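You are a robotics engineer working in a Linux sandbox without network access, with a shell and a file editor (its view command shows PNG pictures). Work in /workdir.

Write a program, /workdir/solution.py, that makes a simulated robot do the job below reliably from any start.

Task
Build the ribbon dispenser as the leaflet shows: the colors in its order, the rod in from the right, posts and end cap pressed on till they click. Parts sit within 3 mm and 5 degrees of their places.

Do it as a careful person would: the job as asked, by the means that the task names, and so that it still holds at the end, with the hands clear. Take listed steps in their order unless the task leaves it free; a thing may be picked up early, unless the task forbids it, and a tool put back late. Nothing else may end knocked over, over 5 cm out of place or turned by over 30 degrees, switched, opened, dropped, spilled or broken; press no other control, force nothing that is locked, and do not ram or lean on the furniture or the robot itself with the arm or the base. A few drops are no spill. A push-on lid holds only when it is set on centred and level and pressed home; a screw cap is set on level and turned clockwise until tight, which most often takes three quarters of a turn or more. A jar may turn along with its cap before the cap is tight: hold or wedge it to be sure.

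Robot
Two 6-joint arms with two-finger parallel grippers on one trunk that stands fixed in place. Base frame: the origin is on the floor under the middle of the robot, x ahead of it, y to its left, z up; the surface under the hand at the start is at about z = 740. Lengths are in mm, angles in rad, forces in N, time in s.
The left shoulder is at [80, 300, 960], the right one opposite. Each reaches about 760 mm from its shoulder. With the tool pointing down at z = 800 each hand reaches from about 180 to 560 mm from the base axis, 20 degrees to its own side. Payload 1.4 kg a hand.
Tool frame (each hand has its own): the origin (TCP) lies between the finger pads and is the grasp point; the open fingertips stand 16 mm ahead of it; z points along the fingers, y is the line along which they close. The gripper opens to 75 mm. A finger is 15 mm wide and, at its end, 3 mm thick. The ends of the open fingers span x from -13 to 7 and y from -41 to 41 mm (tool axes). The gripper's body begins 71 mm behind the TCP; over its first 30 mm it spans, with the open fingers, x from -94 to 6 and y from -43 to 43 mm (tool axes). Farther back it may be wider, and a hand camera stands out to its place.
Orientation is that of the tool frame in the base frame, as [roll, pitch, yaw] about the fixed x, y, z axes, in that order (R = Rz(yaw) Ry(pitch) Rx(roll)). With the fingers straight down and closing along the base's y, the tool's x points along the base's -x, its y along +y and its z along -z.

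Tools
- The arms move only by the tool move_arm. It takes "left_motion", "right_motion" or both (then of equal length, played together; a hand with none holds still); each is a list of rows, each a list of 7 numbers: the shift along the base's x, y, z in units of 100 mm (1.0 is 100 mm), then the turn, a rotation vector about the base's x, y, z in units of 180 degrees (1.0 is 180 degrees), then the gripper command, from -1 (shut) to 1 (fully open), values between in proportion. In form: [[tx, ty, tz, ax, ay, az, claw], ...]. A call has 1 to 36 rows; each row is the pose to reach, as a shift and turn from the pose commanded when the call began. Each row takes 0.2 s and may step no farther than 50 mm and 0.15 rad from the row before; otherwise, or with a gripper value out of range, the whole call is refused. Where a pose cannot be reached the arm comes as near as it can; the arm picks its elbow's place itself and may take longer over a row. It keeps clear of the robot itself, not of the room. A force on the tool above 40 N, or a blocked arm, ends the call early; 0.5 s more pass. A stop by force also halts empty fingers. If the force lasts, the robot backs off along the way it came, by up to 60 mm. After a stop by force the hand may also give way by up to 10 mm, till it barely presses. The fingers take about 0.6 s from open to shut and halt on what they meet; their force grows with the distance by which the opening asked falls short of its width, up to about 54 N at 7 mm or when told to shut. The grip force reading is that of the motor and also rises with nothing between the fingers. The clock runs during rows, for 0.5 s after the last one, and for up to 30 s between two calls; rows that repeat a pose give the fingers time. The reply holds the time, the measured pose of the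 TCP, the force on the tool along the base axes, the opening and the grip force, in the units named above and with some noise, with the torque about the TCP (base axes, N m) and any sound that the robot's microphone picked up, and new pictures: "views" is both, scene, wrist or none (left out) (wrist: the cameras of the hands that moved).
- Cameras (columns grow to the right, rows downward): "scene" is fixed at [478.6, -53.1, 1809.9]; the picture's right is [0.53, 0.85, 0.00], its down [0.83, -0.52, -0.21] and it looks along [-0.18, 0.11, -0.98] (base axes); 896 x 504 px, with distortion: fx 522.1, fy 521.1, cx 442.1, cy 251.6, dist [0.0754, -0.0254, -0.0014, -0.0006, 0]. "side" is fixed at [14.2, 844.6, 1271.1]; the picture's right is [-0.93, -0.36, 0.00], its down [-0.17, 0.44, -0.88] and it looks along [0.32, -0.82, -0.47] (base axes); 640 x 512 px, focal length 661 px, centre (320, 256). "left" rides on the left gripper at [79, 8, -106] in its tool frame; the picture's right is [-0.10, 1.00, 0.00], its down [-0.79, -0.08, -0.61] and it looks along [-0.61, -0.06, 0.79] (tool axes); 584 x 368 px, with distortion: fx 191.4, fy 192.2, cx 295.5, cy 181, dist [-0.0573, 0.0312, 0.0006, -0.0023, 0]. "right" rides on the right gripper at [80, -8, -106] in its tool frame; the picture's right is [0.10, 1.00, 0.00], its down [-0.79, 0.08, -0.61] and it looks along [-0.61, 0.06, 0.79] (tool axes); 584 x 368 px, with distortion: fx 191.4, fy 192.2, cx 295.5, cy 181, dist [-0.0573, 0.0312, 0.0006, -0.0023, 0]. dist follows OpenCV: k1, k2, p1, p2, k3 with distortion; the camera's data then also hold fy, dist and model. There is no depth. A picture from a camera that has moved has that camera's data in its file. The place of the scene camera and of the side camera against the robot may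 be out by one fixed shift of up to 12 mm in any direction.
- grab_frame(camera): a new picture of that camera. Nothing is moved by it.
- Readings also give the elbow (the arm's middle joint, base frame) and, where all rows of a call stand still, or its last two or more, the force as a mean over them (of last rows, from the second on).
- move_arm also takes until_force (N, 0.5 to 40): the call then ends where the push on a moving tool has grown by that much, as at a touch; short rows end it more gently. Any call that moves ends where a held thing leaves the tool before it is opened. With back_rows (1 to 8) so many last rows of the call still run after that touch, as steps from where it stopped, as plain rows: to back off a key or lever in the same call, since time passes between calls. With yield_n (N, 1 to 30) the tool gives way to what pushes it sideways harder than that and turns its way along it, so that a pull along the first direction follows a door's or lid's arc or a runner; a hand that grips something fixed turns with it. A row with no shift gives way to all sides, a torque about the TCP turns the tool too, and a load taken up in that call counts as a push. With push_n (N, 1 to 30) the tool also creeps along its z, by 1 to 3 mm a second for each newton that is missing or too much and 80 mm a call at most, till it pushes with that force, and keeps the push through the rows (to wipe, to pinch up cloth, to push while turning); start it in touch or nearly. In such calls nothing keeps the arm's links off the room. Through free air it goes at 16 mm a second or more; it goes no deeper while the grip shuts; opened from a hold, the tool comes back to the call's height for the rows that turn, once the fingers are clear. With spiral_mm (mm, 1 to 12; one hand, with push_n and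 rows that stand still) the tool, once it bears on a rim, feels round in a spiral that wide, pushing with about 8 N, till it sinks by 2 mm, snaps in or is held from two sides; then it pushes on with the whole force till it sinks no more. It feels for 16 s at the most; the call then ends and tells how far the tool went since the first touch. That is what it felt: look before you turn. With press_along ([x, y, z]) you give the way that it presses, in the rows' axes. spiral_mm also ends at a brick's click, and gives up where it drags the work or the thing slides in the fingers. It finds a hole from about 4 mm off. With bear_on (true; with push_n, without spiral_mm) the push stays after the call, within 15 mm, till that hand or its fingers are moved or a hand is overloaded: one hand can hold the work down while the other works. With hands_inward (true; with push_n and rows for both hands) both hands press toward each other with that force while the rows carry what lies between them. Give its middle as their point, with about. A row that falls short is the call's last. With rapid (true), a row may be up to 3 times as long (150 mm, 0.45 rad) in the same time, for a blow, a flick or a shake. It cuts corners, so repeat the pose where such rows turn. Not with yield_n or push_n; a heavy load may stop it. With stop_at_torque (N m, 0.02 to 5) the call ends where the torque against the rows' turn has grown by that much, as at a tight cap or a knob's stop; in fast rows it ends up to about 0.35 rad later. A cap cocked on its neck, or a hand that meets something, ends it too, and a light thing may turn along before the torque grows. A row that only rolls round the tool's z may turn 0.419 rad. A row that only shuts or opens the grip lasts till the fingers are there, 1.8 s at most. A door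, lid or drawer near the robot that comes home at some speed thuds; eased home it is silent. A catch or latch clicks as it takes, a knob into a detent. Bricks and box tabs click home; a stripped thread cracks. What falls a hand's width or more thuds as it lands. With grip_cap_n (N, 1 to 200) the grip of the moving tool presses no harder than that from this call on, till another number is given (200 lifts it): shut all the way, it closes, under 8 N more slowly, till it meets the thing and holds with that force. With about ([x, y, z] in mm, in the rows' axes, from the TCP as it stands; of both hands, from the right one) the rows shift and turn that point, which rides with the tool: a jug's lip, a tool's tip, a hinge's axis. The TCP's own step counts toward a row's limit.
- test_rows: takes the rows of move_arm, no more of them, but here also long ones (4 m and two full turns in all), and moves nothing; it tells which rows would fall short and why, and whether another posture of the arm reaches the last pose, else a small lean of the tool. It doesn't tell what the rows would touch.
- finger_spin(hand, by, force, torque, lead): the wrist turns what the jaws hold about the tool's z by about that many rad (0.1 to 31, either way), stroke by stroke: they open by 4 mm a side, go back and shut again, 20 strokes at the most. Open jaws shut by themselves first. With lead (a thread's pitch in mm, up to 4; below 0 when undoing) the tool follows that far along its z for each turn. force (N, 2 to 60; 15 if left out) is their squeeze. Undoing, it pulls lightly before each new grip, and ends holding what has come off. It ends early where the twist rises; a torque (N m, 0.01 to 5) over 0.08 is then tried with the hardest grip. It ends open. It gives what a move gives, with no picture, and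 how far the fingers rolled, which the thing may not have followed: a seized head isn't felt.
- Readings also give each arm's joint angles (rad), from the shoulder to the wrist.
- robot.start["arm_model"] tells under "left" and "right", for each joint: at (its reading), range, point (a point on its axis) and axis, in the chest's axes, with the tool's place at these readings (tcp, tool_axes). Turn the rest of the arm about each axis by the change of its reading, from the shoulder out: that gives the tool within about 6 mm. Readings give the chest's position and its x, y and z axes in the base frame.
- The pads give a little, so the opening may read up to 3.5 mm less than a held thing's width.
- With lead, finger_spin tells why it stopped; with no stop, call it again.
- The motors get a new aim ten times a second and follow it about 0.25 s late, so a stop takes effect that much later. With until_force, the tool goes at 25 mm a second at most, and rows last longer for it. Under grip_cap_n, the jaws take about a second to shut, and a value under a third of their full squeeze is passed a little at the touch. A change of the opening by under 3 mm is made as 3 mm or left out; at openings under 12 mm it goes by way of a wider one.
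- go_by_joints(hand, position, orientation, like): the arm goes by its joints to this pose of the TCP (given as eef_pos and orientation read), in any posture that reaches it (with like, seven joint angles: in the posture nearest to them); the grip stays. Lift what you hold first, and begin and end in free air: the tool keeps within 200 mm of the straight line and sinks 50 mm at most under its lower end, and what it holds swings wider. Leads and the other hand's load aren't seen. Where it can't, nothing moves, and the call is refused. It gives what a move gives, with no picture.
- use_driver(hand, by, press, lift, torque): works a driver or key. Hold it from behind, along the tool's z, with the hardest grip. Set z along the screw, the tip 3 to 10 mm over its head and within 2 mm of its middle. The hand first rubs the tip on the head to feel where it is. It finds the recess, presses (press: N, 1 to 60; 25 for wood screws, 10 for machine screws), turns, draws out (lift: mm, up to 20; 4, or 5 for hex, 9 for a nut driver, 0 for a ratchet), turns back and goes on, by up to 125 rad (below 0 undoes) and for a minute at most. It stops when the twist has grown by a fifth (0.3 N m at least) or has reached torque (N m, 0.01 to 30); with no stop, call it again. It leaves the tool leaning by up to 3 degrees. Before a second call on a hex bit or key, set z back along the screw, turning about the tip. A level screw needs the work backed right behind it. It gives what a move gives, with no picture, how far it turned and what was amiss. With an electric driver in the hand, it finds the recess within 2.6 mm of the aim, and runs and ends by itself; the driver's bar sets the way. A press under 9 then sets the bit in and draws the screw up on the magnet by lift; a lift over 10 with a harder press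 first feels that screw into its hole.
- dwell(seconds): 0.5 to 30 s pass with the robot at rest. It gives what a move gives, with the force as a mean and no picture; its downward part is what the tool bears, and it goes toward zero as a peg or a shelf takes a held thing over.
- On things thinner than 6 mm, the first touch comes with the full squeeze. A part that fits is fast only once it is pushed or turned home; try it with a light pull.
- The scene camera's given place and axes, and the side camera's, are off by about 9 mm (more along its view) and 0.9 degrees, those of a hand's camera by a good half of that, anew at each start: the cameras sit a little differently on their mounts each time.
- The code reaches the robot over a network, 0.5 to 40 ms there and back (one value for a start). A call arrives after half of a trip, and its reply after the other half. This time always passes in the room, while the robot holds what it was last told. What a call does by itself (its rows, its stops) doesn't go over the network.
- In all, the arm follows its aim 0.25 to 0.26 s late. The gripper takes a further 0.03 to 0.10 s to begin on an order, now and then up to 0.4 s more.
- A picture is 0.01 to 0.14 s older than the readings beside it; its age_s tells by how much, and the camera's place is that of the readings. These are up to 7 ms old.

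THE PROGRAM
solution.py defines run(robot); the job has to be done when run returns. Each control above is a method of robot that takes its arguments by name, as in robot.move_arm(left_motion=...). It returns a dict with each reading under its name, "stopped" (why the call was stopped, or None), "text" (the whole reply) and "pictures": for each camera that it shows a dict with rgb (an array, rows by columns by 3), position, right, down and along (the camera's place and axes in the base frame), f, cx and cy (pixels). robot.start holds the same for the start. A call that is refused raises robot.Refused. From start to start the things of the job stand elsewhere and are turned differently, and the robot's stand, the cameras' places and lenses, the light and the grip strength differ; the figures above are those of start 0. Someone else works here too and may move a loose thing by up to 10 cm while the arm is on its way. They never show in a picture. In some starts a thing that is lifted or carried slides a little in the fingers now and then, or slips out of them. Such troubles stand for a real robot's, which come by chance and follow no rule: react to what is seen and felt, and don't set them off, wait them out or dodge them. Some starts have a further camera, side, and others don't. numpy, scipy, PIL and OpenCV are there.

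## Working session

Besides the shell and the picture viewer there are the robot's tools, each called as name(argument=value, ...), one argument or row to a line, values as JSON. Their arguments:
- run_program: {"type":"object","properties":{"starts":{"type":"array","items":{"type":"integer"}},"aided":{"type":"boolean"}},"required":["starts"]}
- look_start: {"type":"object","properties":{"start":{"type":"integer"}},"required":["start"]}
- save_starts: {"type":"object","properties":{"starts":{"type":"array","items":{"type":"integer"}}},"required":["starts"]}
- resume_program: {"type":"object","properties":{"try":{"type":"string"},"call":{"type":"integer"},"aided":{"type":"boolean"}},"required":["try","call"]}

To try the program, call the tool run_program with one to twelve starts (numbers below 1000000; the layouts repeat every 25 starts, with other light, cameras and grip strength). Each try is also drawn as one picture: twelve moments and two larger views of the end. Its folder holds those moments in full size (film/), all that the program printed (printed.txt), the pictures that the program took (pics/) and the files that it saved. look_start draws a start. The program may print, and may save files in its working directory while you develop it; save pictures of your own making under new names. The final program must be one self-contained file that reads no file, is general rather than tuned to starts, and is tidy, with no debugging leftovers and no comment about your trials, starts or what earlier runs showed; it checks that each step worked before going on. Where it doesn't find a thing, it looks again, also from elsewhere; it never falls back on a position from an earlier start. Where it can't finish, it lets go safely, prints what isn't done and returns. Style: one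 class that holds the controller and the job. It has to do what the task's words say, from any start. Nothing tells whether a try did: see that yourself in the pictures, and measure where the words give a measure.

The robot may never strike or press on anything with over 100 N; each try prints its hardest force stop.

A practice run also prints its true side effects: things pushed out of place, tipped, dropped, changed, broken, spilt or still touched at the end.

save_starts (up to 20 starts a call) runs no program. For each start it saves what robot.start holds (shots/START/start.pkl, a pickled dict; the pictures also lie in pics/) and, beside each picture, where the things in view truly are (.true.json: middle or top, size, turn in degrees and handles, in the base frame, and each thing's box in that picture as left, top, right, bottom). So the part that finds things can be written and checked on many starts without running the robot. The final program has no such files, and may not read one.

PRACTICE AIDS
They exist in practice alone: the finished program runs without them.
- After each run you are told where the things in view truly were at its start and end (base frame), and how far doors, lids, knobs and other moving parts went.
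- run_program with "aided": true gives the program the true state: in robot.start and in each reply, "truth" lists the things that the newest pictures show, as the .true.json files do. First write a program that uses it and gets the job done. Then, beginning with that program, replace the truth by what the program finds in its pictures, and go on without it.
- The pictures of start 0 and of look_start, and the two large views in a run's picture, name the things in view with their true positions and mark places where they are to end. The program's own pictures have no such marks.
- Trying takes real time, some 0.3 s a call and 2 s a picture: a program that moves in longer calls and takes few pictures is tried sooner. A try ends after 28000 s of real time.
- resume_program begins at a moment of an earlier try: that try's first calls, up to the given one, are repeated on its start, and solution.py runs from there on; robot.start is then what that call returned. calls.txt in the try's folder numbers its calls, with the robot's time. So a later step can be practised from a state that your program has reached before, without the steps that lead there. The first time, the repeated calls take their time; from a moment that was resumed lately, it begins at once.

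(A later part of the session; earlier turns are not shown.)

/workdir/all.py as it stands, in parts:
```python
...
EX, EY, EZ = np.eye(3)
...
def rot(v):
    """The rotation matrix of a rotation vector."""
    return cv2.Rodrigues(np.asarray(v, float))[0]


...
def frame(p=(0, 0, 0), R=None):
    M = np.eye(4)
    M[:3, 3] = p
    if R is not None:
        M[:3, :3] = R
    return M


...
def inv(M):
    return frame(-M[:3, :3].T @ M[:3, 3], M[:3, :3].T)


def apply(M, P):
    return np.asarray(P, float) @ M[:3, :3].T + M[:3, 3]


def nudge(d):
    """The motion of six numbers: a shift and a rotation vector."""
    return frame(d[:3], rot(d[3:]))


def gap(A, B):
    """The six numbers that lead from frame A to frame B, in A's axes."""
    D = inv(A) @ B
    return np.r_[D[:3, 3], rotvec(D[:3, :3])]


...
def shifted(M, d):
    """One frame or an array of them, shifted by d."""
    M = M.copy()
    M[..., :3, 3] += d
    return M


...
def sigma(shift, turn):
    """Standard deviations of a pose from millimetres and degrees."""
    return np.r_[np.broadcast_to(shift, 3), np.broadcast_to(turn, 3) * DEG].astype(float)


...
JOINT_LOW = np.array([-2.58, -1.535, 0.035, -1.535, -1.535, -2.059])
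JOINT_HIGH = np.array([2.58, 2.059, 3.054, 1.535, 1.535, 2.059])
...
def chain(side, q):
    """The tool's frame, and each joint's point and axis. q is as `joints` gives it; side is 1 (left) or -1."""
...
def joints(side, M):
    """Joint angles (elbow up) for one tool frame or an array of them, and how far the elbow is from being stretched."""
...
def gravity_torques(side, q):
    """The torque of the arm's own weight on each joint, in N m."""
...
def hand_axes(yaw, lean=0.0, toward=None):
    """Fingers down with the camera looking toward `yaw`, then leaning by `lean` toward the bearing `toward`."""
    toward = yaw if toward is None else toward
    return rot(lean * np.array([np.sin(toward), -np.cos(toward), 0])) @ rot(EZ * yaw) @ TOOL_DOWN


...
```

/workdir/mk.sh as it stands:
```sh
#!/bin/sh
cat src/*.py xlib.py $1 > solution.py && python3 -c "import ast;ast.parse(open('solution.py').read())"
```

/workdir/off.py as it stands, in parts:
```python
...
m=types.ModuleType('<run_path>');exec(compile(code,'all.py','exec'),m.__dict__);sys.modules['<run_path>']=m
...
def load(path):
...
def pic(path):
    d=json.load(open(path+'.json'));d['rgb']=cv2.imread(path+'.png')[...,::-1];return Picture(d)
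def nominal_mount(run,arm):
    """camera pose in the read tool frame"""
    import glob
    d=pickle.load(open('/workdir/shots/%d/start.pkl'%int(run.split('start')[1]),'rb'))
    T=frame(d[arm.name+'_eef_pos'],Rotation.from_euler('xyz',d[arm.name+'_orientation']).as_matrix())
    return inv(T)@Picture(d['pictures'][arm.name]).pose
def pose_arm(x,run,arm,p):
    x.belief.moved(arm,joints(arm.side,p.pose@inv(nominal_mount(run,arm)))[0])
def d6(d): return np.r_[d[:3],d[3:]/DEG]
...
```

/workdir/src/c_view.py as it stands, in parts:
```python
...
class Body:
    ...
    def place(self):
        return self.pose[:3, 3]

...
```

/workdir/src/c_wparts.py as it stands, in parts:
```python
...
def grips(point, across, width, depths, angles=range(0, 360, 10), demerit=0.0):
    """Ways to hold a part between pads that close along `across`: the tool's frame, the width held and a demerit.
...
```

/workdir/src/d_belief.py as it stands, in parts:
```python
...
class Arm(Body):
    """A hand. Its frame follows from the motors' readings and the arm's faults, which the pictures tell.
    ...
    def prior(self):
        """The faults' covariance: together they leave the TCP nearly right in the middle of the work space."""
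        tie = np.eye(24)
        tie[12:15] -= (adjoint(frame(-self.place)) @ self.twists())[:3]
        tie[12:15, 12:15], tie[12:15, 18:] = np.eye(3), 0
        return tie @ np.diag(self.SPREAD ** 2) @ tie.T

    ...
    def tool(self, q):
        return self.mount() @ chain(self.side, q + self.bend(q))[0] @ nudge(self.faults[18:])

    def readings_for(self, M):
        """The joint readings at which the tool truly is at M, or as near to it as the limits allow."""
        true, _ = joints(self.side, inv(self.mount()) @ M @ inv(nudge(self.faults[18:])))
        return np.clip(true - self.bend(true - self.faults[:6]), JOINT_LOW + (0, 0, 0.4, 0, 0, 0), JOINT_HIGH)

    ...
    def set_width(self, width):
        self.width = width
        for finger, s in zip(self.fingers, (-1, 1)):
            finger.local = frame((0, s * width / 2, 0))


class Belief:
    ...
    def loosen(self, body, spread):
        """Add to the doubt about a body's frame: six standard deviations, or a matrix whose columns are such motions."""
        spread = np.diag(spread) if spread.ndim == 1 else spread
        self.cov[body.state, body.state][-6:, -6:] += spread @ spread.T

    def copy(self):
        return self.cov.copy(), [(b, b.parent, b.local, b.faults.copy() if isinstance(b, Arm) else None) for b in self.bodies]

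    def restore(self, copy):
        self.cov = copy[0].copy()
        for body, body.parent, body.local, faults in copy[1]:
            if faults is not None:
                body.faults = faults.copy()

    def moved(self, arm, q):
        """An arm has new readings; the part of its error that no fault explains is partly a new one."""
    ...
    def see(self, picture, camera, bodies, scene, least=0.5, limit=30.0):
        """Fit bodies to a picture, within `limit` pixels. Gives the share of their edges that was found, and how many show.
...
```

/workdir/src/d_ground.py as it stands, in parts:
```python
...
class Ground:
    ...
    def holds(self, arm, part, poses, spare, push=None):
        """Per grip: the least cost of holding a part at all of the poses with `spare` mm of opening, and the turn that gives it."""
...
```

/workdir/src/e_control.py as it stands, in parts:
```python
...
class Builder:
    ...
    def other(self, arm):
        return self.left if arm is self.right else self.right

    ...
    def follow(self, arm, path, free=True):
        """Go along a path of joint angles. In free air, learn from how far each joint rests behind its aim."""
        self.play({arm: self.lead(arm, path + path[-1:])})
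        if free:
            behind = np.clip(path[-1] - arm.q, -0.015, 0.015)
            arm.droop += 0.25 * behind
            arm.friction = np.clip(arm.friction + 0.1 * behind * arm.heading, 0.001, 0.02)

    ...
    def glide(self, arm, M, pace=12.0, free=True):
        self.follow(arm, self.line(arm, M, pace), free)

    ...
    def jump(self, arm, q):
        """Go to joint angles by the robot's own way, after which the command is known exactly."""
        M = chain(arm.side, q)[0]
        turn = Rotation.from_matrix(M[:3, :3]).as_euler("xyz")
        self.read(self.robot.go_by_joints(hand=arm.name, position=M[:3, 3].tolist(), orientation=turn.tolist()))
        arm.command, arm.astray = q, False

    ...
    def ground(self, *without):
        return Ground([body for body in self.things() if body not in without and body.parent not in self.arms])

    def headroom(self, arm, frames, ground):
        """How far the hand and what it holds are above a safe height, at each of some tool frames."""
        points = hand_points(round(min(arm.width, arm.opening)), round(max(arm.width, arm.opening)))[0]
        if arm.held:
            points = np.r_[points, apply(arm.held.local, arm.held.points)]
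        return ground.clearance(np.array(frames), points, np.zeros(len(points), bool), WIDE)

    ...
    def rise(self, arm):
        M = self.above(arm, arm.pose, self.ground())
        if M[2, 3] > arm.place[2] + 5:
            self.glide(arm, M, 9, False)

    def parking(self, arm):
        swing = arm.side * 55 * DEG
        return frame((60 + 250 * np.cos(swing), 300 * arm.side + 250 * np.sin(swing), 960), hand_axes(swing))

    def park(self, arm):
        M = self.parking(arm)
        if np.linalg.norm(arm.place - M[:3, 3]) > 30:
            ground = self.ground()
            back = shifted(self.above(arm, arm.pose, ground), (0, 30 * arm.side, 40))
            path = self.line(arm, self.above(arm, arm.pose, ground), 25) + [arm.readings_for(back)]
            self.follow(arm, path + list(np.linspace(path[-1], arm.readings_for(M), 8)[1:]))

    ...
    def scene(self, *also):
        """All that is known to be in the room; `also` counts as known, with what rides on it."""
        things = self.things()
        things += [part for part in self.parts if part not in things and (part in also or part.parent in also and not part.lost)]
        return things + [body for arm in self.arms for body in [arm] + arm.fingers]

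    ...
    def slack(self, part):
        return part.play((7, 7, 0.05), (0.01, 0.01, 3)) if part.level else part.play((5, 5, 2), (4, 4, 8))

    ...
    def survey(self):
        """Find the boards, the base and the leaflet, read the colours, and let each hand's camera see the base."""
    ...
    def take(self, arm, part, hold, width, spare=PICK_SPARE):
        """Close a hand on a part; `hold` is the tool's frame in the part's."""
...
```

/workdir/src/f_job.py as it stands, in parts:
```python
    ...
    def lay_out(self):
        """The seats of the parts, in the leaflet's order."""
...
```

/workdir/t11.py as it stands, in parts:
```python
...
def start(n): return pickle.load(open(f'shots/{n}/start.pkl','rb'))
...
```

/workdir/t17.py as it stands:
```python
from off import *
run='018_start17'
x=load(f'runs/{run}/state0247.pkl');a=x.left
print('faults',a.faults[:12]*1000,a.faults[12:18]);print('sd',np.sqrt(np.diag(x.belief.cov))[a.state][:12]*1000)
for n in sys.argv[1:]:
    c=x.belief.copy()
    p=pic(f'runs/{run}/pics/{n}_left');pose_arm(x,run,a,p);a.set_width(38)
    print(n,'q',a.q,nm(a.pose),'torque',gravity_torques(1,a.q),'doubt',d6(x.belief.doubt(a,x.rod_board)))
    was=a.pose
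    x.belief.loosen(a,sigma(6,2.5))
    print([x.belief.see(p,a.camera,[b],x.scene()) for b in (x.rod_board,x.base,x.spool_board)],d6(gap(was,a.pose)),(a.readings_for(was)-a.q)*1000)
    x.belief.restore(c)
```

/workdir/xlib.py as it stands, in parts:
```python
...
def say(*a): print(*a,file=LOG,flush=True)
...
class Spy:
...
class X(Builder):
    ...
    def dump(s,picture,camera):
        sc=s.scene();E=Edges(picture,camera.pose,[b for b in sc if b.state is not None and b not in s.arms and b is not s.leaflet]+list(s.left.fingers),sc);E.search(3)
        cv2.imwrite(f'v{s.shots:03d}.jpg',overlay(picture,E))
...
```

```bash
cd /workdir && python3 t17.py 226 274 303 305 308 310 319; grep -n 'grab' runs/018_start17/calls.txt | wc -l
```

```text
faults [ -9.84 -26.72 -23.16 144.73  25.96   0.49   0.     2.34  -1.88  -3.36   8.37   0.  ] [ 19.17   0.62 -22.11   0.    -0.02  -0.  ]
sd [2.28 3.13 3.33 2.19 0.7  1.64 0.01 0.19 0.66 1.47 2.42 0.01]
226 q [-0.79  0.85  1.1   0.71  0.34 -0.75] <469 -55 856|yaw 1 lean 30 side 0> torque [ 0.   11.06  5.23  0.58 -0.16  0.  ] doubt [0.39 0.38 0.41 0.09 0.1  0.12]
[(np.float64(0.8286031067467226), np.float64(296.50390596350553)), (np.float64(0.8923613580698595), np.float64(119.97030113481739)), (np.float64(0.9462082788916668), np.float64(77.70867072237449))] [-1.19 -1.05  1.34 -0.22  0.05  0.02] [ -0.39 -14.16  23.4  -12.74  -1.95   0.44]
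274 q [-1.09  0.65  1.62  0.38  0.6  -0.98] <355 -90 826|yaw 0 lean 42 side 0> torque [ 0.    9.49  4.78  0.56 -0.28 -0.  ] doubt [0.41 0.43 0.44 0.09 0.1  0.12]
[(np.float64(0.8150213002466861), np.float64(165.79464433202986)), (np.float64(0.8194035936131137), np.float64(206.32625116798357)), (np.float64(0.8447628916695313), np.float64(105.77593498508548))] [-2.18  1.95  0.11  0.    0.09  0.21] [-5.84  5.3  -3.6   0.78  3.53 -9.69]
303 q [-0.3   1.23  0.68  0.93 -0.53 -1.98] <593 14 823|yaw 92 lean -30 side 0> torque [ 0.   12.36  5.04  0.36  0.26  0.  ] doubt [0.41 0.41 0.45 0.09 0.1  0.12]
[(np.float64(0.9045036495944642), np.float64(124.63871625295492)), (np.float64(0.8373232487560326), np.float64(217.5050245756443)), (np.float64(0.8654019492476105), np.float64(23.426774256330187))] [-5.07 10.04  0.1  -0.3  -0.37 -0.64] [  -0.08  143.29 -243.85  144.02   -3.89    7.14]
305 q [-0.3   1.43  0.41  1.16 -0.52 -1.98] <575 21 780|yaw 92 lean -26 side 8> torque [ 0.   12.56  4.87  0.17  0.27 -0.  ] doubt [0.41 0.43 0.47 0.09 0.1  0.12]
[(np.float64(0.9359920407032923), np.float64(51.712704862131275)), (np.float64(0.805128282735875), np.float64(202.16254028315643)), (0.0, np.float64(2.0))] [-7.21 14.48  2.01 -0.2  -0.16 -0.75] [ 0.62 66.71 20.63 70.47 -1.24 11.46]
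308 q [-0.32  1.07  1.13  0.44 -0.4  -1.96] <604 16 795|yaw 92 lean -27 side -14> torque [ 0.   11.78  4.97  0.61  0.19  0.  ] doubt [0.4  0.42 0.44 0.09 0.09 0.12]
[(np.float64(0.9588704949155139), np.float64(62.99753691133953)), (np.float64(0.08186283310034936), np.float64(160.28601192621977)), (np.float64(0.9169191156006761), np.float64(16.57009608333585))] [ 2.17  5.25 -0.77  0.12 -1.35  0.22] [ 12.35  25.22 -37.26   8.85 -27.59   5.65]
310 q [-0.33  1.04  1.2   0.41 -0.39 -1.95] <591 20 786|yaw 91 lean -27 side -13> torque [ 0.   11.56  4.85  0.58  0.19 -0.  ] doubt [0.35 0.36 0.4  0.08 0.08 0.11]
[(np.float64(0.9342730357825594), np.float64(55.28360898252801)), (np.float64(0.44172161726713705), np.float64(183.26066372993665)), (np.float64(0.9493489726855335), np.float64(10.856697811785814))] [ 2.91  3.45  1.55 -0.17 -1.17  0.01] [ 13.18   6.26  -5.05  -7.67 -22.9    8.88]
319 q [-0.06  0.69  1.78  0.53 -0.56 -1.67] <474 152 806|yaw 91 lean -30 side 0> torque [0.   8.83 3.89 0.17 0.29 0.  ] doubt [0.41 0.48 0.43 0.1  0.1  0.13]
[(0.0, np.float64(0.0)), (np.float64(0.7941676383917616), np.float64(228.1243713584399)), (np.float64(0.17587873384223596), np.float64(81.34893959429975))] [ 11.65 -23.69   1.75  -3.52  -0.93   4.98] [  17.15 -112.31  237.54 -186.81   -7.68 -104.37]
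100
```

```bash
cd /workdir && cat > t18.py <<'E'
# per-picture camera poses against the static boards/base, for a batch fit of the arm model
from off import *
run=sys.argv[1];ref=sys.argv[2]
states=sorted(glob.glob(f'runs/{run}/state*.pkl'))
R=load(f'runs/{run}/state{ref}.pkl')
calls=[l.split() for l in open(f'runs/{run}/calls.txt') if 'grab' in l]
files=sorted(f[:-4] for f in glob.glob(f'runs/{run}/pics/*.png') if not os.path.basename(f).startswith('000'))
assert len(calls)==len(files),(len(calls),len(files))
out=[];cur=None
for c,f in zip(calls,files):
    n=int(c[0]);name=f.split('_')[-1]
    if name not in('left','right') or n<int(sys.argv[3]) or n>int(sys.argv[4]): continue
    st=[s for s in states if int(s[-8:-4])<=n][-1]
    if st!=cur:
        x=load(st);cur=st
        for b,r in zip(x.parts[:3],R.parts[:3]): b.local=r.local.copy()
        for a,r in zip(x.arms,R.arms): a.faults=r.faults.copy();a.camera.local=r.camera.local.copy()
    a=getattr(x,name);p=pic(f);pose_arm(x,run,a,p);a.set_width(40);o=x.other(a);x.belief.moved(o,o.readings_for(x.parking(o)))
    c0=x.belief.copy();x.belief.cov[:]=0;x.belief.loosen(a.camera,sigma(6,2.));was=a.camera.pose
    r=x.belief.see(p,a.camera,x.parts[:3],x.scene())
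    cov=x.belief.cov[a.camera.state,a.camera.state]
    print(n,name,a.q.round(2),'%.2f %d'%r,d6(gap(was,a.camera.pose)).round(1),d6(np.sqrt(np.diag(cov))).round(1)[[0,1,2]])
    if r[0]>.7: out.append((n,name,a.q.copy(),a.camera.pose,cov.copy()))
    x.belief.restore(c0)
pickle.dump(out,open(f'tmp/cam_{run}.pkl','wb'))
E
python3 t18.py 018_start17 0247 38 266 | grep left
```

```text
40 left [-0.16  0.51  1.71  0.66 -0.04 -0.03] 0.74 874 [-0.5 -0.  -0.6 -0.2  0.1  0.1] [0.4 0.5 0.3]
46 left [-0.46  0.75  1.3   0.85  0.04 -0.49] 0.82 958 [-0.9  0.7  0.5 -0.2  0.   0.1] [0.3 0.4 0.2]
48 left [-0.46  0.79  1.32  0.81  0.05 -0.5 ] 0.82 948 [-0.1  0.2  0.  -0.2  0.   0. ] [0.3 0.4 0.2]
54 left [-0.45  0.79  1.21  0.92  0.03 -0.49] 0.86 973 [-2.8 -1.4  0.6 -0.1  0.   0. ] [0.3 0.4 0.2]
56 left [-0.05  0.52  1.68  0.67 -0.04  0.1 ] 0.85 779 [-0.2 -0.3 -0.1  0.   0.   0.1] [0.4 0.5 0.3]
61 left [-0.53  0.85  1.12  0.93  0.05 -0.57] 0.85 900 [-0.5 -0.1 -0.1 -0.1 -0.1 -0. ] [0.3 0.4 0.2]
63 left [-0.53  0.89  1.13  0.9   0.05 -0.57] 0.84 949 [-0.1 -0.9 -0.5 -0.2 -0.  -0. ] [0.3 0.3 0.2]
69 left [-0.54  0.88  1.04  0.99  0.05 -0.57] 0.88 940 [-1.6 -2.8 -0.3  0.   0.1 -0.2] [0.3 0.4 0.2]
71 left [ 0.08  0.41  1.86  0.45 -0.11  0.22] 0.84 694 [-0.8  0.2 -0.1  0.2  0.   0.1] [0.4 0.5 0.3]
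76 left [-0.65  0.81  1.19  0.77  0.18 -0.66] 0.89 737 [-0.6  1.3  0.9 -0.  -0.   0.1] [0.3 0.4 0.2]
78 left [-0.65  0.84  1.23  0.72  0.17 -0.66] 0.88 808 [ 0.1  1.4  0.6 -0.1 -0.  -0. ] [0.3 0.3 0.2]
84 left [-0.65  0.83  1.14  0.82  0.17 -0.65] 0.91 725 [-2.2 -0.9  0.7  0.1 -0.  -0.1] [0.4 0.4 0.2]
86 left [ 0.21  0.43  1.81  0.47 -0.15  0.34] 0.84 618 [-0.3 -0.9  0.   0.1  0.1  0.1] [0.5 0.5 0.3]
91 left [-0.72  0.95  0.93  0.89  0.2  -0.72] 0.89 647 [-1.7 -0.9 -1.1  0.1 -0.   0. ] [0.4 0.4 0.2]
93 left [-0.71  0.99  0.93  0.87  0.19 -0.72] 0.87 663 [-0.8 -0.9 -1.7  0.1  0.1 -0. ] [0.3 0.3 0.2]
100 left [-0.7   1.02  0.79  1.    0.18 -0.72] 0.90 646 [-1.4 -3.4 -3.   0.4  0.2 -0.3] [0.4 0.4 0.2]
102 left [ 0.34  0.39  1.92  0.26 -0.27  0.44] 0.86 619 [-1.5 -0.5  0.   0.3  0.1  0. ] [0.5 0.5 0.4]
107 left [-0.81  0.97  0.94  0.77  0.35 -0.79] 0.86 522 [-0.4  0.9  0.8 -0.   0.1  0.1] [0.3 0.4 0.3]
109 left [-0.81  0.98  0.99  0.71  0.35 -0.79] 0.84 476 [-0.5  1.3  1.1 -0.1  0.1  0.1] [0.3 0.4 0.3]
116 left [-0.81  0.99  0.87  0.84  0.34 -0.79] 0.90 513 [-1.9 -1.5 -0.7  0.2  0.2 -0.1] [0.4 0.4 0.3]
118 left [-0.03  0.77  1.31  0.63 -0.07  0.12] 0.84 456 [ 0.3 -0.1  0.  -0.2  0.1  0.3] [0.3 0.3 0.3]
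125 left [-0.49  0.9   0.83  1.24  0.01 -0.52] 0.86 820 [-0.5 -3.  -1.   0.   0.1 -0. ] [0.4 0.5 0.3]
127 left [-0.49  0.92  0.85  1.2   0.02 -0.52] 0.86 828 [-0.5 -3.2 -1.  -0.   0.   0. ] [0.4 0.5 0.3]
132 left [-0.49  0.9   0.97  1.08  0.02 -0.51] 0.86 821 [-2.6 -4.2 -1.4  0.  -0.  -0. ] [0.3 0.4 0.2]
134 left [-0.14  0.7   1.4   0.68  0.13 -1.55] 0.85 391 [-0.4  0.5 -0.1  0.2  0.   0.1] [0.8 0.7 0.5]
141 left [-0.37  0.75  1.42  0.65  0.45 -1.12] 0.90 377 [ 0.7  1.3  0.5  0.1  0.  -0.1] [0.4 0.5 0.4]
143 left [-0.15  0.7   1.4   0.68  0.13 -1.55] 0.85 394 [-0.7 -0.3  0.5  0.2  0.2  0.2] [0.8 0.7 0.5]
153 left [-0.6   0.94  0.8   1.19 -0.18  0.92] 0.70 325 [-2.7 -0.6  0.8 -0.1  0.  -0.3] [1.2 0.8 0.4]
155 left [-0.61  0.95  0.88  1.11 -0.18  0.93] 0.70 329 [-1.7 -1.1  0.8 -0.2 -0.  -0.3] [1.  0.7 0.4]
162 left [-0.61  0.96  0.86  1.13 -0.17  0.93] 0.69 327 [-3.6 -2.4  0.2 -0.1 -0.1 -0.4] [1.  0.7 0.4]
164 left [ 0.26  0.71  1.47  0.31 -0.27  0.35] 0.90 152 [-1.2  0.5  0.5 -0.   0.2  0.1] [0.4 0.4 0.5]
169 left [-0.67  0.89  0.82  1.06  0.18 -0.67] 0.89 574 [-1.3 -0.6 -0.6  0.2  0.1 -0. ] [0.4 0.5 0.3]
171 left [-0.68  0.88  0.93  0.96  0.18 -0.68] 0.89 585 [-0.8  0.1  0.7  0.1  0.1 -0.1] [0.4 0.4 0.3]
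180 left [-0.68  0.87  1.04  0.86  0.18 -0.68] 0.90 589 [-2.6 -0.8  0.4  0.2 -0.  -0.1] [0.4 0.4 0.3]
182 left [ 0.12  0.71  1.47  0.37 -0.17  0.24] 0.92 270 [0.  0.8 0.1 0.1 0.2 0.1] [0.3 0.3 0.3]
187 left [-0.79  0.89  0.87  0.91  0.33 -0.75] 0.90 524 [-2.3  1.5  0.7  0.2  0.1  0.1] [0.4 0.5 0.3]
189 left [-0.79  0.86  1.01  0.8   0.34 -0.75] 0.87 538 [-3.   0.1  0.9 -0.  -0.   0.2] [0.4 0.5 0.3]
194 left [-0.79  0.85  1.1   0.71  0.34 -0.75] 0.89 507 [-4.2 -0.9 -0.1  0.1 -0.   0. ] [0.4 0.4 0.3]
235 left [-1.09  0.65  1.62  0.38  0.6  -0.98] 0.84 465 [ 2.6  1.7  1.3  0.1 -0.1  0.2] [0.6 0.6 0.4]
238 left [-1.09  0.65  1.62  0.38  0.6  -0.98] 0.85 465 [ 2.4  1.5  1.3  0.1 -0.1  0.2] [0.6 0.6 0.4]
264 left [-0.3   1.23  0.68  0.93 -0.53 -1.98] 0.86 409 [ 9.9  0.3  2.1 -0.3  0.6 -0.1] [0.6 0.6 0.5]
266 left [-0.3   1.43  0.41  1.16 -0.52 -1.98] 0.81 311 [14.7  2.1  5.3 -0.2  0.7 -0.2] [0.5 0.5 0.4]
```

```bash
cd /workdir && cat > t19.py <<'E'
from off import *
from scipy.optimize import least_squares
run=sys.argv[1];x=load(f'runs/{run}/state{sys.argv[2]}.pkl');D=pickle.load(open(f'tmp/cam_{run}.pkl','rb'))
for a in x.arms:
    data=[d for d in D if d[1]==a.name];fresh=Arm(a.name,a.side);P=fresh.prior()[:18,:18];L=np.linalg.inv(np.linalg.cholesky(P));f0=fresh.faults.copy();m0=nominal_mount(run,a)
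    a.slack[:]=0
    def res(v,show=False):
        a.faults=f0.copy();a.faults[:18]+=v[:18];mount=m0@nudge(v[18:24]);W=nudge(v[24:30]*(1,1,0,0,0,1))
        r=[gap(a.tool(q)@mount,W@C) for n,_,q,C,cov in data]
        if show:
            for d,e in list(zip(data,r))[::4]+list(zip(data,r))[-3:]: print(d[0],d[2],d6(e).round(1))
        return np.r_[np.concatenate([e/sigma(1.2,.15) for e in r]),L@v[:18],v[18:24]/sigma((4.5,4.5,8),.4),v[24:30]/sigma(10,1)]
    s=least_squares(res,np.zeros(30),x_scale='jac');r=res(s.x,a.name=='left')
    print(a.name,'cost',2*s.cost,len(r),'prior',r[-30:-12].round(1));print(a.faults[:12]*1000,d6(a.faults[12:18]),d6(s.x[18:24]),d6(s.x[24:]))
E
python3 t19.py 018_start17 0247
```

```text
40 [-0.16  0.51  1.71  0.66 -0.04 -0.03] [ 0.7  0.5 -1.1 -0.2  0.1  0.1]
56 [-0.05  0.52  1.68  0.67 -0.04  0.1 ] [-0.4  0.5 -0.3  0.1 -0.1  0.2]
71 [ 0.08  0.41  1.86  0.45 -0.11  0.22] [-1.1 -0.1 -0.1  0.1 -0.1  0.2]
86 [ 0.21  0.43  1.81  0.47 -0.15  0.34] [-0.8 -1.1  0.1  0.1 -0.   0.2]
102 [ 0.34  0.39  1.92  0.26 -0.27  0.44] [-1.9 -1.7  0.2  0.2 -0.1  0.1]
118 [-0.03  0.77  1.31  0.63 -0.07  0.12] [-0.1  0.1 -0.2 -0.2 -0.   0.3]
134 [-0.14  0.7   1.4   0.68  0.13 -1.55] [-3.5 -1.5 -2.6  0.3 -0.3  0. ]
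164 [ 0.26  0.71  1.47  0.31 -0.27  0.35] [-1.5 -0.6  0.5 -0.1 -0.   0.2]
182 [ 0.12  0.71  1.47  0.37 -0.17  0.24] [-0.4  0.   0.1  0.   0.   0.2]
235 [-1.09  0.65  1.62  0.38  0.6  -0.98] [ 3.  -0.   2.  -0.  -0.1  0.1]
238 [-1.09  0.65  1.62  0.38  0.6  -0.98] [ 2.8 -0.2  2.  -0.1 -0.1  0.1]
264 [-0.3   1.23  0.68  0.93 -0.53 -1.98] [ 4.7  2.3  0.4 -0.2  0.4 -0.2]
266 [-0.3   1.43  0.41  1.16 -0.52 -1.98] [ 8.7  4.1  2.7  0.   0.6 -0.4]
left cost 385.06974463481754 270 prior [-0.4 -1.5 -2.8  2.6  1.1  0.1  0.   1.6 -1.5 -1.9  0.3  0.  -0.1 -0.1  1.   0.9 -1.2 -0. ]
[ -2.59  -8.76 -26.37 131.46  24.06   3.07   0.     1.51  -0.77   2.96  15.95   0.  ] [ 20.88  -2.3  -13.43   0.14  -0.83  -0.  ] [ 0.26 -2.98 -4.29 -0.05 -0.44 -0.33] [ 8.82 -3.52  0.    0.    0.    0.42]
right cost 83.83845133447483 114 prior [ 0.1 -0.6  0.1  0.2  0.1  1.2 -0.  -0.2  0.   0.5  1.5  0.   0.5  0.3  1.5 -1.4  0.4  0. ]
[ 0.35 -0.11 -0.53 15.61  1.3  33.99 -0.    0.62  0.43 10.3  19.55  0.  ] [ 3.87 -1.66 -0.53 -0.21 -0.45  0.  ] [ 3.87 -0.34  0.87 -0.21  0.18  0.21] [ 3.12 -0.61  0.    0.    0.    0.04]
```

```bash
cd /workdir && cat > t19.py <<'E'
from off import *
from scipy.optimize import least_squares
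run=sys.argv[1];x=load(f'runs/{run}/state{sys.argv[2]}.pkl');D=pickle.load(open(f'tmp/cam_{run}.pkl','rb'))
a=x.left
data=[d for d in D if d[1]==a.name];fresh=Arm(a.name,a.side);f0=fresh.faults.copy();m0=nominal_mount(run,a);a.slack[:]=0
for name,off,shift,cam,link in (('wide offsets',(20,80,80,200,50,50),40,1,0),('tool shift',(6,9,9,200,50,50),3,6,0),('all',(20,80,80,200,50,50),40,6,0),('links',(6,9,9,200,50,50),40,1,1)):
    sd=np.r_[np.array(off)/1000,fresh.SPREAD[6:12],sigma(shift,(.15,.25,.03)),sigma(np.array((4.5,4.5,8))*cam,.4),sigma(10,1),np.full(4,15*link+1e-3)]
    def res(u,show=False):
        v=u*sd
        m.UPPER_ARM,m.FOREARM,m.WRIST=264+v[30],(245+v[31],60+v[32]),74+v[33]
        a.faults=f0.copy();a.faults[:18]+=v[:18];mount=m0@nudge(v[18:24]);W=nudge(v[24:30]*(1,1,0,0,0,1))
        r=[gap(a.tool(q)@mount,W@C) for n,_,q,C,cov in data]
        if show:
            for d,e in list(zip(data,r))[::10]+list(zip(data,r))[-3:]: print(d[0],d[2],d6(e).round(1))
        return np.r_[np.concatenate([e/sigma(1.2,.15) for e in r]),u]
    s=least_squares(res,np.zeros(34));r=res(s.x,True);v=s.x*sd
    print(name,'cost',2*s.cost,len(r));print(a.faults[:12]*1000,d6(a.faults[12:18]),'cam',d6(v[18:24]),d6(v[24:30]),v[30:])
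E
python3 t19.py 018_start17 0247
```

```text
40 [-0.16  0.51  1.71  0.66 -0.04 -0.03] [ 0.8  0.4 -1.3 -0.2  0.1  0.1]
78 [-0.65  0.84  1.23  0.72  0.17 -0.66] [ 1.1  2.1  0.9 -0.2 -0.  -0.1]
118 [-0.03  0.77  1.31  0.63 -0.07  0.12] [-0.1  0.  -0.2 -0.2 -0.   0.3]
171 [-0.68  0.88  0.93  0.96  0.18 -0.68] [ 0.2  0.5  1.   0.1  0.1 -0.1]
238 [-1.09  0.65  1.62  0.38  0.6  -0.98] [ 3.5 -0.5  1.4 -0.  -0.1  0.1]
264 [-0.3   1.23  0.68  0.93 -0.53 -1.98] [ 4.6  2.7  0.5 -0.2  0.4 -0.2]
266 [-0.3   1.43  0.41  1.16 -0.52 -1.98] [ 8.4  4.3  2.8  0.   0.6 -0.4]
wide offsets cost 358.8431615376245 274
[ -5.86 -12.99 -37.46 140.67  24.22   3.81   0.     1.71   0.     3.02  15.85  -0.  ] [ 12.28   0.64 -15.34   0.14  -0.81  -0.  ] cam [ 0.2  -3.4  -3.8  -0.06 -0.45 -0.35] [-0.65 -0.03  0.   -0.    0.    0.2 ] [-0. -0. -0. -0.]
40 [-0.16  0.51  1.71  0.66 -0.04 -0.03] [ 0.6  0.6 -0.5 -0.2  0.1  0.1]
78 [-0.65  0.84  1.23  0.72  0.17 -0.66] [ 0.9  2.3  1.2 -0.2 -0.  -0.1]
118 [-0.03  0.77  1.31  0.63 -0.07  0.12] [-0.3  0.1 -0.1 -0.2 -0.   0.3]
171 [-0.68  0.88  0.93  0.96  0.18 -0.68] [ 0.6  0.3  0.5  0.1  0.1 -0.1]
238 [-1.09  0.65  1.62  0.38  0.6  -0.98] [ 2.5 -0.8  1.9 -0.1 -0.1  0.1]
264 [-0.3   1.23  0.68  0.93 -0.53 -1.98] [ 4.6  3.2  0.7 -0.2  0.4 -0.2]
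266 [-0.3   1.43  0.41  1.16 -0.52 -1.98] [ 8.3  4.8  2.9  0.   0.5 -0.4]
tool shift cost 381.50798246120166 274
[ -0.5   -3.59 -23.6  123.02  24.02   2.89   0.     1.45  -0.55   3.1   16.2   -0.  ] [ 2.58  0.32 -8.51  0.13 -0.83 -0.  ] cam [-0.07 -4.46 -2.96 -0.06 -0.43 -0.33] [-8.1  -1.73 -0.   -0.   -0.    0.56] [-0. -0. -0.  0.]
40 [-0.16  0.51  1.71  0.66 -0.04 -0.03] [ 0.7  0.4 -1.3 -0.2  0.1  0.1]
78 [-0.65  0.84  1.23  0.72  0.17 -0.66] [ 1.1  2.1  0.9 -0.2 -0.  -0.1]
118 [-0.03  0.77  1.31  0.63 -0.07  0.12] [-0.1  0.  -0.2 -0.2 -0.   0.3]
171 [-0.68  0.88  0.93  0.96  0.18 -0.68] [ 0.2  0.5  1.   0.1  0.1 -0.1]
238 [-1.09  0.65  1.62  0.38  0.6  -0.98] [ 3.5 -0.5  1.4 -0.  -0.1  0.1]
264 [-0.3   1.23  0.68  0.93 -0.53 -1.98] [ 4.6  2.7  0.5 -0.2  0.4 -0.2]
266 [-0.3   1.43  0.41  1.16 -0.52 -1.98] [ 8.4  4.4  2.8  0.   0.6 -0.4]
all cost 358.05718703937555 274
[ -5.85 -12.88 -37.43 140.52  24.22   3.73  -0.     1.7    0.     3.04  15.86   0.  ] [ 12.28   0.65 -15.22   0.14  -0.81  -0.  ] cam [ 0.2  -3.46 -3.78 -0.06 -0.46 -0.35] [-0.65 -0.03  0.    0.   -0.    0.2 ] [-0. -0. -0. -0.]
40 [-0.16  0.51  1.71  0.66 -0.04 -0.03] [ 1.6 -0.4 -1.5 -0.2  0.1  0.1]
78 [-0.65  0.84  1.23  0.72  0.17 -0.66] [ 0.5  2.3  1.4 -0.2  0.  -0.1]
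118 [-0.03  0.77  1.31  0.63 -0.07  0.12] [ 1.1  0.5  0.1 -0.2 -0.   0.3]
171 [-0.68  0.88  0.93  0.96  0.18 -0.68] [ 0.3  0.5  0.1  0.1  0.1 -0.1]
238 [-1.09  0.65  1.62  0.38  0.6  -0.98] [ 3.3 -1.   0.9 -0.  -0.1  0.1]
264 [-0.3   1.23  0.68  0.93 -0.53 -1.98] [ 3.1  0.3  1.1 -0.2  0.5 -0.2]
266 [-0.3   1.43  0.41  1.16 -0.52 -1.98] [ 5.2  1.5  3.7  0.   0.6 -0.4]
links cost 298.58899090561795 274
[-0.81  8.62 -1.89 83.85 25.25  5.52 -0.    1.82 -0.26  2.68 16.86  0.  ] [14.49 -0.59  3.47  0.07 -0.77 -0.  ] cam [-0.62 -1.96 -6.75 -0.07 -0.47 -0.34] [-0.79  0.05  0.    0.    0.    0.39] [-7.37 -3.7   6.62  6.26]
```

```bash
cd /workdir && cat > x6.py <<'E'
def run(robot):
    x=X(Spy(robot))
    for arm in x.arms: x.jump(arm, arm.readings_for(x.parking(arm)))
    x.survey();x.lay_out()
    arm=x.left;part=x.dividers[2];g=x.ground(part)
    c,t=g.holds(arm,part,[part.pose],16);j=np.argmin(c+part.demerits)
    x.take(arm,part,part.turns[t[j]]@part.grips[j],part.widths[j]);x.rise(arm)
    x.park(x.right)
    g=x.ground();rng=np.random.default_rng(1);Q=[]
    while len(Q)<130:
        M=frame(rng.uniform((280,-80,885),(680,560,960)),hand_axes(rng.uniform(-2.6,2.6),rng.uniform(0,.75),rng.uniform(0,6.3)))
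        true,fold=joints(1,M)
        if np.minimum(true-JOINT_LOW,JOINT_HIGH-true).min()>.08 and fold>.25 and x.headroom(arm,[M],g)[0]>25: Q.append(true)
    x.glide(arm,shifted(arm.pose,EZ*(900-arm.place[2])))
    out=[]
    while Q:
        k=np.argmin([np.abs((q-arm.q)*(2,2,1.5,1,1,.7)).max() for q in Q]);q=Q.pop(k)
        path=list(np.linspace(arm.q,q,2+int(np.abs(q-arm.q).max()/.1))[1:])
        if x.headroom(arm,[arm.tool(p) for p in path],g).min()<0: continue
        try: x.follow(arm,path)
        except Halt as e: say('halt',e);x.jump(arm,arm.q);continue
        r=x.reply
        T=[t for t in r['truth'] if 'divider' in t['name']]
        if not T: r=x.robot.grab_frame(camera='left');T=[t for t in r['truth'] if 'divider' in t['name']]
        t=max(T,key=lambda t:t['centre'][2])
        out.append(dict(q=arm.q,slack=arm.slack.copy(),t=t,r={k:v for k,v in x.reply.items() if k.startswith('left')}))
    pickle.dump((out,part.local,robot.start['arm_model']),open('cal.pkl','wb'))
E
./mk.sh x6.py
```

```text
(no output)
```

run_program(
  starts=[17],
  aided=true,
)

```text
start 17: the program ran to its end; ended at 343 s after 148 calls; force stops 0; side effects: ribbon divider2 is still touched; picture: runs/019_start17/film.png
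truly, at the start (base frame, mm): dispenser base middle [563.0, 12.0, 758.0], turned -7.0 degrees; white divider middle [486.0, 416.0, 779.0], turned -99.0 degrees; white divider middle [479.0, 370.0, 779.0], turned -99.0 degrees; white divider middle [471.0, 325.0, 779.0], turned -99.0 degrees; white divider middle [464.0, 279.0, 779.0], turned -99.0 degrees; white divider middle [456.0, 234.0, 779.0], turned -99.0 degrees; pink ribbon spool middle [580.0, 274.0, 776.0], turned -9.0 degrees; green ribbon spool middle [570.0, 211.0, 776.0], turned -9.0 degrees; yellow ribbon spool middle [601.0, 401.0, 776.0], turned -9.0 degrees; purple ribbon spool middle [591.0, 337.0, 776.0], turned -9.0 degrees; spool rod middle [627.0, -227.0, 764.0], turned -157.0 degrees; dark guide bar middle [567.0, -251.0, 760.0], turned -67.0 degrees; rod end cap middle [526.0, -350.0, 759.0], turned 23.0 degrees; brass guide post middle [482.0, -249.0, 756.0], turned -42.0 degrees; brass guide post middle [534.0, -282.0, 756.0], turned -161.0 degrees; rod board middle [562.0, -253.0, 752.0], turned -67.0 degrees
truly, at the end (base frame, mm): dispenser base middle [563.0, 12.0, 758.0], turned -7.0 degrees; white divider middle [486.0, 416.0, 779.0], turned -99.0 degrees; white divider middle [479.0, 370.0, 779.0], turned -99.0 degrees; white divider middle [362.0, 525.0, 869.0], turned 32.0 degrees; white divider middle [464.0, 279.0, 779.0], turned -99.0 degrees; white divider middle [456.0, 234.0, 779.0], turned -99.0 degrees; pink ribbon spool middle [580.0, 274.0, 776.0], turned -9.0 degrees; green ribbon spool middle [570.0, 211.0, 776.0], turned -9.0 degrees; yellow ribbon spool middle [601.0, 401.0, 776.0], turned -9.0 degrees; purple ribbon spool middle [591.0, 337.0, 776.0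], turned -9.0 degrees; spool rod middle [627.0, -227.0, 764.0], turned -157.0 degrees; dark guide bar middle [567.0, -251.0, 760.0], turned -67.0 degrees; rod end cap middle [526.0, -350.0, 759.0], turned 23.0 degrees; brass guide post middle [482.0, -249.0, 756.0], turned -42.0 degrees; brass guide post middle [534.0, -282.0, 756.0], turned -161.0 degrees; spool board middle [525.0, 316.0, 750.0], turned -99.0 degrees
```

```bash
cd /workdir && cat > t20.py <<'E'
from off import *
from scipy.optimize import least_squares
out,local,model=pickle.load(open(sys.argv[1]+'/cal.pkl','rb'))
print(len(out),out[0]['t']);
qr=np.array([np.array(o['r']['left_joint angles'])[[0,1,3,4,5,6]] for o in out]);q=np.array([o['q'] for o in out])
sg=np.sign([np.corrcoef(qr[:,k],q[:,k])[0,1] for k in range(6)]);print('sign',sg,'IK-read mrad',(q-qr*sg).mean(0)*1000,(q-qr*sg).std(0)*1000)
P=np.array([o['t']['centre'] for o in out]);S=np.array([o['slack'] for o in out])
T=np.array([chain(1,k)[0] for k in q]);raw=P-T[:,:3,3]-T[:,:3,:3]@local[:3,3];print('raw err',raw.mean(0),raw.std(0))
G=np.array([gravity_torques(1,k) for k in q])
def fit(name,off,shift,link,tool,back=1):
    sd=np.r_[np.array(off)/1000,Arm.SPREAD[6:12],sigma(shift,(.15,.25,.03)),np.full(3,tool),np.full(4,link+1e-3),np.full(6,.003*back)]
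    def res(u):
        v=u*sd;m.UPPER_ARM,m.FOREARM,m.WRIST=264+v[21],(245+v[22],60+v[23]),74+v[24];f=Arm.USUAL[:18]+v[:18]
        sh=frame((60,300,960));W=sh@nudge(f[12:18])@inv(sh)
        r=np.array([apply(W@chain(1,k+f[:6]+f[6:12]*g-(Arm.BACKLASH+v[25:31])*s)[0],local[:3,3]+v[18:21]) for k,g,s in zip(q,G,S)])-P
        return np.r_[r.ravel()/.45,u]
    s=least_squares(res,np.zeros(31));r=s.fun[:-31].reshape(-1,3)*.45;v=s.x*sd;f=Arm.USUAL[:18]+v[:18]
    print(name,'rms',r.std(0),'max',np.abs(r).max(0));print('  off',f[:6]*1000,'sag',f[6:12]*1000,'mount',d6(f[12:18]),'\n  tool',v[18:21],'links',v[21:25],'back',(Arm.BACKLASH+v[25:31])*1000)
    return r
r=fit('wide',(20,80,80,200,50,50),40,0,3)
r2=fit('links',(20,80,80,200,50,50),40,20,20)
for k in np.argsort(-np.linalg.norm(r,axis=1))[:8]: print(q[k],r[k],raw[k])
E
python3 t20.py runs/019_start17
```

```text
130 {'name': 'white divider', 'centre': [460.0, 401.0, 905.0], 'size': [6.0, 70.0, 62.0], 'yaw': -120.0, 'tilt': 4, 'foot_top_z': [873.0, 937.0]}
sign [-1.  1.  1.  1.  1. -1.] IK-read mrad [    0.02     0.03     0.05     0.06 -1570.8      0.03] [0.8  1.   1.48 1.28 0.86 0.97]
raw err [ 1.13  3.76 -9.21] [ 5.75 11.25  6.37]
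wide rms [2.22 1.2  0.83] max [12.37  5.46  2.64]
  off [ -1.31  -6.78  -8.23 134.87  24.43   6.61] sag [-0.    1.92 -6.21 20.48 -0.04  0.  ] mount [ 20.36  -3.28 -17.73  -0.03  -0.94  -0.  ] 
  tool [0.6  0.54 1.8 ] links [-0. -0. -0. -0.] back [2.9  1.01 0.25 0.03 0.35 2.44]
links rms [2.03 1.22 0.86] max [10.85  5.81  3.33]
  off [ -1.47  25.81  -4.85 107.05  23.78   0.29] sag [ 0.   -0.43 -4.43  4.8  12.6   0.  ] mount [ 21.06  -3.22 -17.32  -0.02  -0.56  -0.  ] 
  tool [0.48 0.9  3.15] links [-1.53 -4.89  3.83 -6.47] back [ 2.78  0.66 -0.1  -0.37  0.56  1.8 ]
[-0.1   1.13  0.54  1.2   0.22  1.95] [12.37 -5.13  2.43] [-16.46   6.91 -16.38]
[ 0.23  1.08  0.52  1.03  0.4  -0.75] [10.75 -5.46  1.38] [-20.49   1.29 -19.  ]
[ 0.39  1.    0.68  1.41  0.1  -0.43] [ 8.25 -3.61  0.85] [-15.09  -7.57  -6.27]
[ 0.34  1.06  0.64  1.22 -0.68 -0.51] [ 8.02 -2.74  1.77] [ -9.76  -8.11 -13.24]
[-0.21  0.91  0.78  1.35  0.13  0.56] [ 6.86 -2.01  1.27] [-11.74  10.8   -6.91]
[0.02 0.94 0.78 0.72 0.02 0.18] [ 5.56 -2.66  1.13] [-11.56   1.74 -21.88]
[ 0.68  0.51  1.27  1.36 -0.03 -1.88] [-3.52 -1.72  0.4 ] [  0.65 -15.3  -10.11]
[ 0.4   0.63  1.31  0.56  0.16 -0.6 ] [-3.17  0.9  -0.59] [ -0.28 -11.43 -18.9 ]
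```

```bash
cd /workdir && cat >> t20.py <<'E'
m.UPPER_ARM,m.FOREARM,m.WRIST=264,(245,60),74
keep=q[:,2]>1.25
q0,G0,S0,P0=q,G,S,P;q,G,S,P=q[keep],G[keep],S[keep],P[keep];print(keep.sum())
sd=None
def fit2():
    sd=np.r_[np.array((20,80,80,200,50,50))/1000,Arm.SPREAD[6:12],sigma(40,(.15,.25,.03)),np.full(3,3),np.full(6,.003)]
    def res(u,q=q,G=G,S=S,P=P):
        v=u*sd;f=Arm.USUAL[:18]+v[:18];sh=frame((60,300,960));W=sh@nudge(f[12:18])@inv(sh)
        r=np.array([apply(W@chain(1,k+f[:6]+f[6:12]*g-(Arm.BACKLASH+v[21:27])*s)[0],local[:3,3]+v[18:21]) for k,g,s in zip(q,G,S)])-P
        return np.r_[r.ravel()/.45,u]
    s=least_squares(res,np.zeros(27));r=s.fun[:-27].reshape(-1,3)*.45;v=s.x*sd;f=Arm.USUAL[:18]+v[:18]
    print('rms',r.std(0),'max',np.abs(r).max(0));print('  off',f[:6]*1000,'sag',f[6:12]*1000,'mount',d6(f[12:18]),'\n  tool',v[18:21],'back',(Arm.BACKLASH+v[21:27])*1000)
    return res(s.x,q0,G0,S0,P0)[:-27].reshape(-1,3)*.45
r=fit2()
for k in np.argsort(q0[:,2])[:34]: print(q0[k],P0[k],r[k].round(1),'rad/tan',(r[k]@rot(EZ*q0[k,0]))[:2].round(1))
E
python3 t20.py runs/019_start17 | tail -38
```

```text
102
rms [0.48 0.41 0.36] max [1.36 1.08 1.16]
  off [-5.68 -1.84  2.33 87.7  26.9   4.66] sag [ 0.    1.2   0.63  9.24 13.88 -0.  ] mount [21.2  -2.38 -6.67 -0.04 -0.99 -0.  ] 
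  tool [0.61 0.38 2.76] back [3.16 1.12 0.22 0.78 0.48 0.57]
[ 0.23  1.08  0.52  1.03  0.4  -0.75] [612. 483. 881.] [17.6 -5.5  3.5] rad/tan [15.9 -9.4]
[-0.1   1.13  0.54  1.2   0.22  1.95] [641. 330. 860.] [17.4 -6.8  4.6] rad/tan [17.9 -5.1]
[ 0.34  1.06  0.64  1.22 -0.68 -0.51] [575. 334. 894.] [12.1 -2.9  2.2] rad/tan [10.5 -6.7]
[ 0.39  1.    0.68  1.41  0.1  -0.43] [477. 469. 864.] [13.1 -3.3  1.7] rad/tan [10.9 -8. ]
[-0.21  0.91  0.78  1.35  0.13  0.56] [517. 257. 889.] [10.8 -3.4  2. ] rad/tan [11.3 -1. ]
[0.02 0.94 0.78 0.72 0.02 0.18] [667. 327. 888.] [10.4 -4.1  2.8] rad/tan [10.3 -4.3]
[-1.    0.88  0.9   1.35 -0.04  0.27] [313. -42. 868.] [ 0.8 -0.   0. ] rad/tan [0.4 0.6]
[ 0.29  0.79  0.94  1.32 -0.47  0.05] [498. 340. 914.] [ 4.3 -0.5  0.7] rad/tan [ 3.9 -1.7]
[0.27 0.83 1.01 1.38 0.35 0.45] [427. 488. 892.] [ 4.5 -1.4  0.3] rad/tan [ 3.9 -2.6]
[-0.9   0.78  1.02  1.39 -0.29  1.25] [326. -27. 881.] [ 0.  -0.1 -0. ] rad/tan [ 0.1 -0. ]
[-0.46  0.69  1.06  1.31 -0.26  0.59] [428. 101. 912.] [ 1.6 -0.4 -0.5] rad/tan [1.6 0.3]
[-0.56  0.69  1.07  1.    0.14  0.9 ] [526.  95. 918.] [1.1 0.4 0.7] rad/tan [0.7 1. ]
[ 0.22  0.7   1.08  1.34 -0.06  0.72] [460. 401. 905.] [1.3 0.3 0.3] rad/tan [1.3 0. ]
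[-0.48  0.8   1.08  1.27 -0.06 -1.88] [453.  48. 858.] [ 1.8 -1.4 -0.4] rad/tan [ 2.2 -0.4]
[-0.89  0.73  1.08  1.29 -0.03  0.59] [349.   5. 887.] [ 0.8 -0.3 -0.4] rad/tan [0.7 0.4]
[ 0.31  0.82  1.09  0.53 -0.11 -1.52] [676. 423. 890.] [ 2.2 -0.9  0.2] rad/tan [ 1.8 -1.6]
[-0.34  0.64  1.12  1.09 -0.2   1.51] [533. 144. 914.] [ 0.8 -0.7  0.6] rad/tan [ 1.  -0.4]
[0.52 0.73 1.16 1.33 0.01 1.03] [392. 521. 877.] [ 0.8  0.3 -0.4] rad/tan [ 0.8 -0.1]
[-0.69  0.58  1.17  1.36 -0.02  1.52] [415.  75. 928.] [0.  0.2 0.2] rad/tan [-0.1  0.2]
[-0.11  0.68  1.18  1.36 -0.05  1.33] [466. 290. 889.] [-0.1  0.1  0.2] rad/tan [-0.1  0.1]
[-0.76  0.63  1.19  0.91  0.07 -0.06] [430. -14. 900.] [ 0.3 -0.   0.1] rad/tan [0.2 0.2]
[ 0.1   0.64  1.2   1.04 -0.13  1.08] [530. 362. 891.] [0.4 0.3 0.2] rad/tan [0.4 0.2]
[-0.85  0.59  1.2   1.01 -0.17  0.  ] [351. -51. 915.] [ 0.2 -0.4 -0.2] rad/tan [ 0.4 -0.1]
[0.42 0.69 1.21 1.44 0.43 1.1 ] [357. 551. 921.] [-0.2  0.4 -0.2] rad/tan [0.  0.5]
[-0.55  0.69  1.22  0.85 -0.58  1.22] [470. -21. 882.] [1.4 1.  0.6] rad/tan [0.6 1.6]
[-0.48  0.71  1.22  1.06  0.09 -1.01] [457.  84. 858.] [ 1.  -0.8 -0.6] rad/tan [ 1.3 -0.2]
[-0.76  0.78  1.23  1.42  0.4   0.63] [392. 141. 884.] [ 0.1 -1.1  0. ] rad/tan [ 0.8 -0.7]
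[-0.7   0.71  1.24  1.13 -0.03  1.27] [429.  56. 859.] [ 0.5 -0.   0.2] rad/tan [0.4 0.3]
[-0.31  0.58  1.25  0.92  0.01  0.05] [511. 166. 907.] [0.5 0.7 0.2] rad/tan [0.3 0.8]
[-0.95  0.69  1.27  1.13  0.    1.29] [361. -14. 860.] [ 0.6 -0.1 -0.4] rad/tan [0.4 0.4]
[ 0.32  0.61  1.27  1.21 -0.09  0.99] [441. 439. 890.] [0.3 0.3 0.3] rad/tan [0.4 0.2]
[ 0.68  0.51  1.27  1.36 -0.03 -1.88] [411. 510. 926.] [-0.5 -0.5  0.2] rad/tan [-0.7 -0.1]
[0.15 0.72 1.29 0.99 0.64 1.06] [485. 505. 902.] [ 1.3  0.5 -0.6] rad/tan [1.3 0.3]
[0.25 0.64 1.29 1.28 0.07 0.49] [411. 420. 887.] [-0.3  0.2 -0.4] rad/tan [-0.2  0.2]
```

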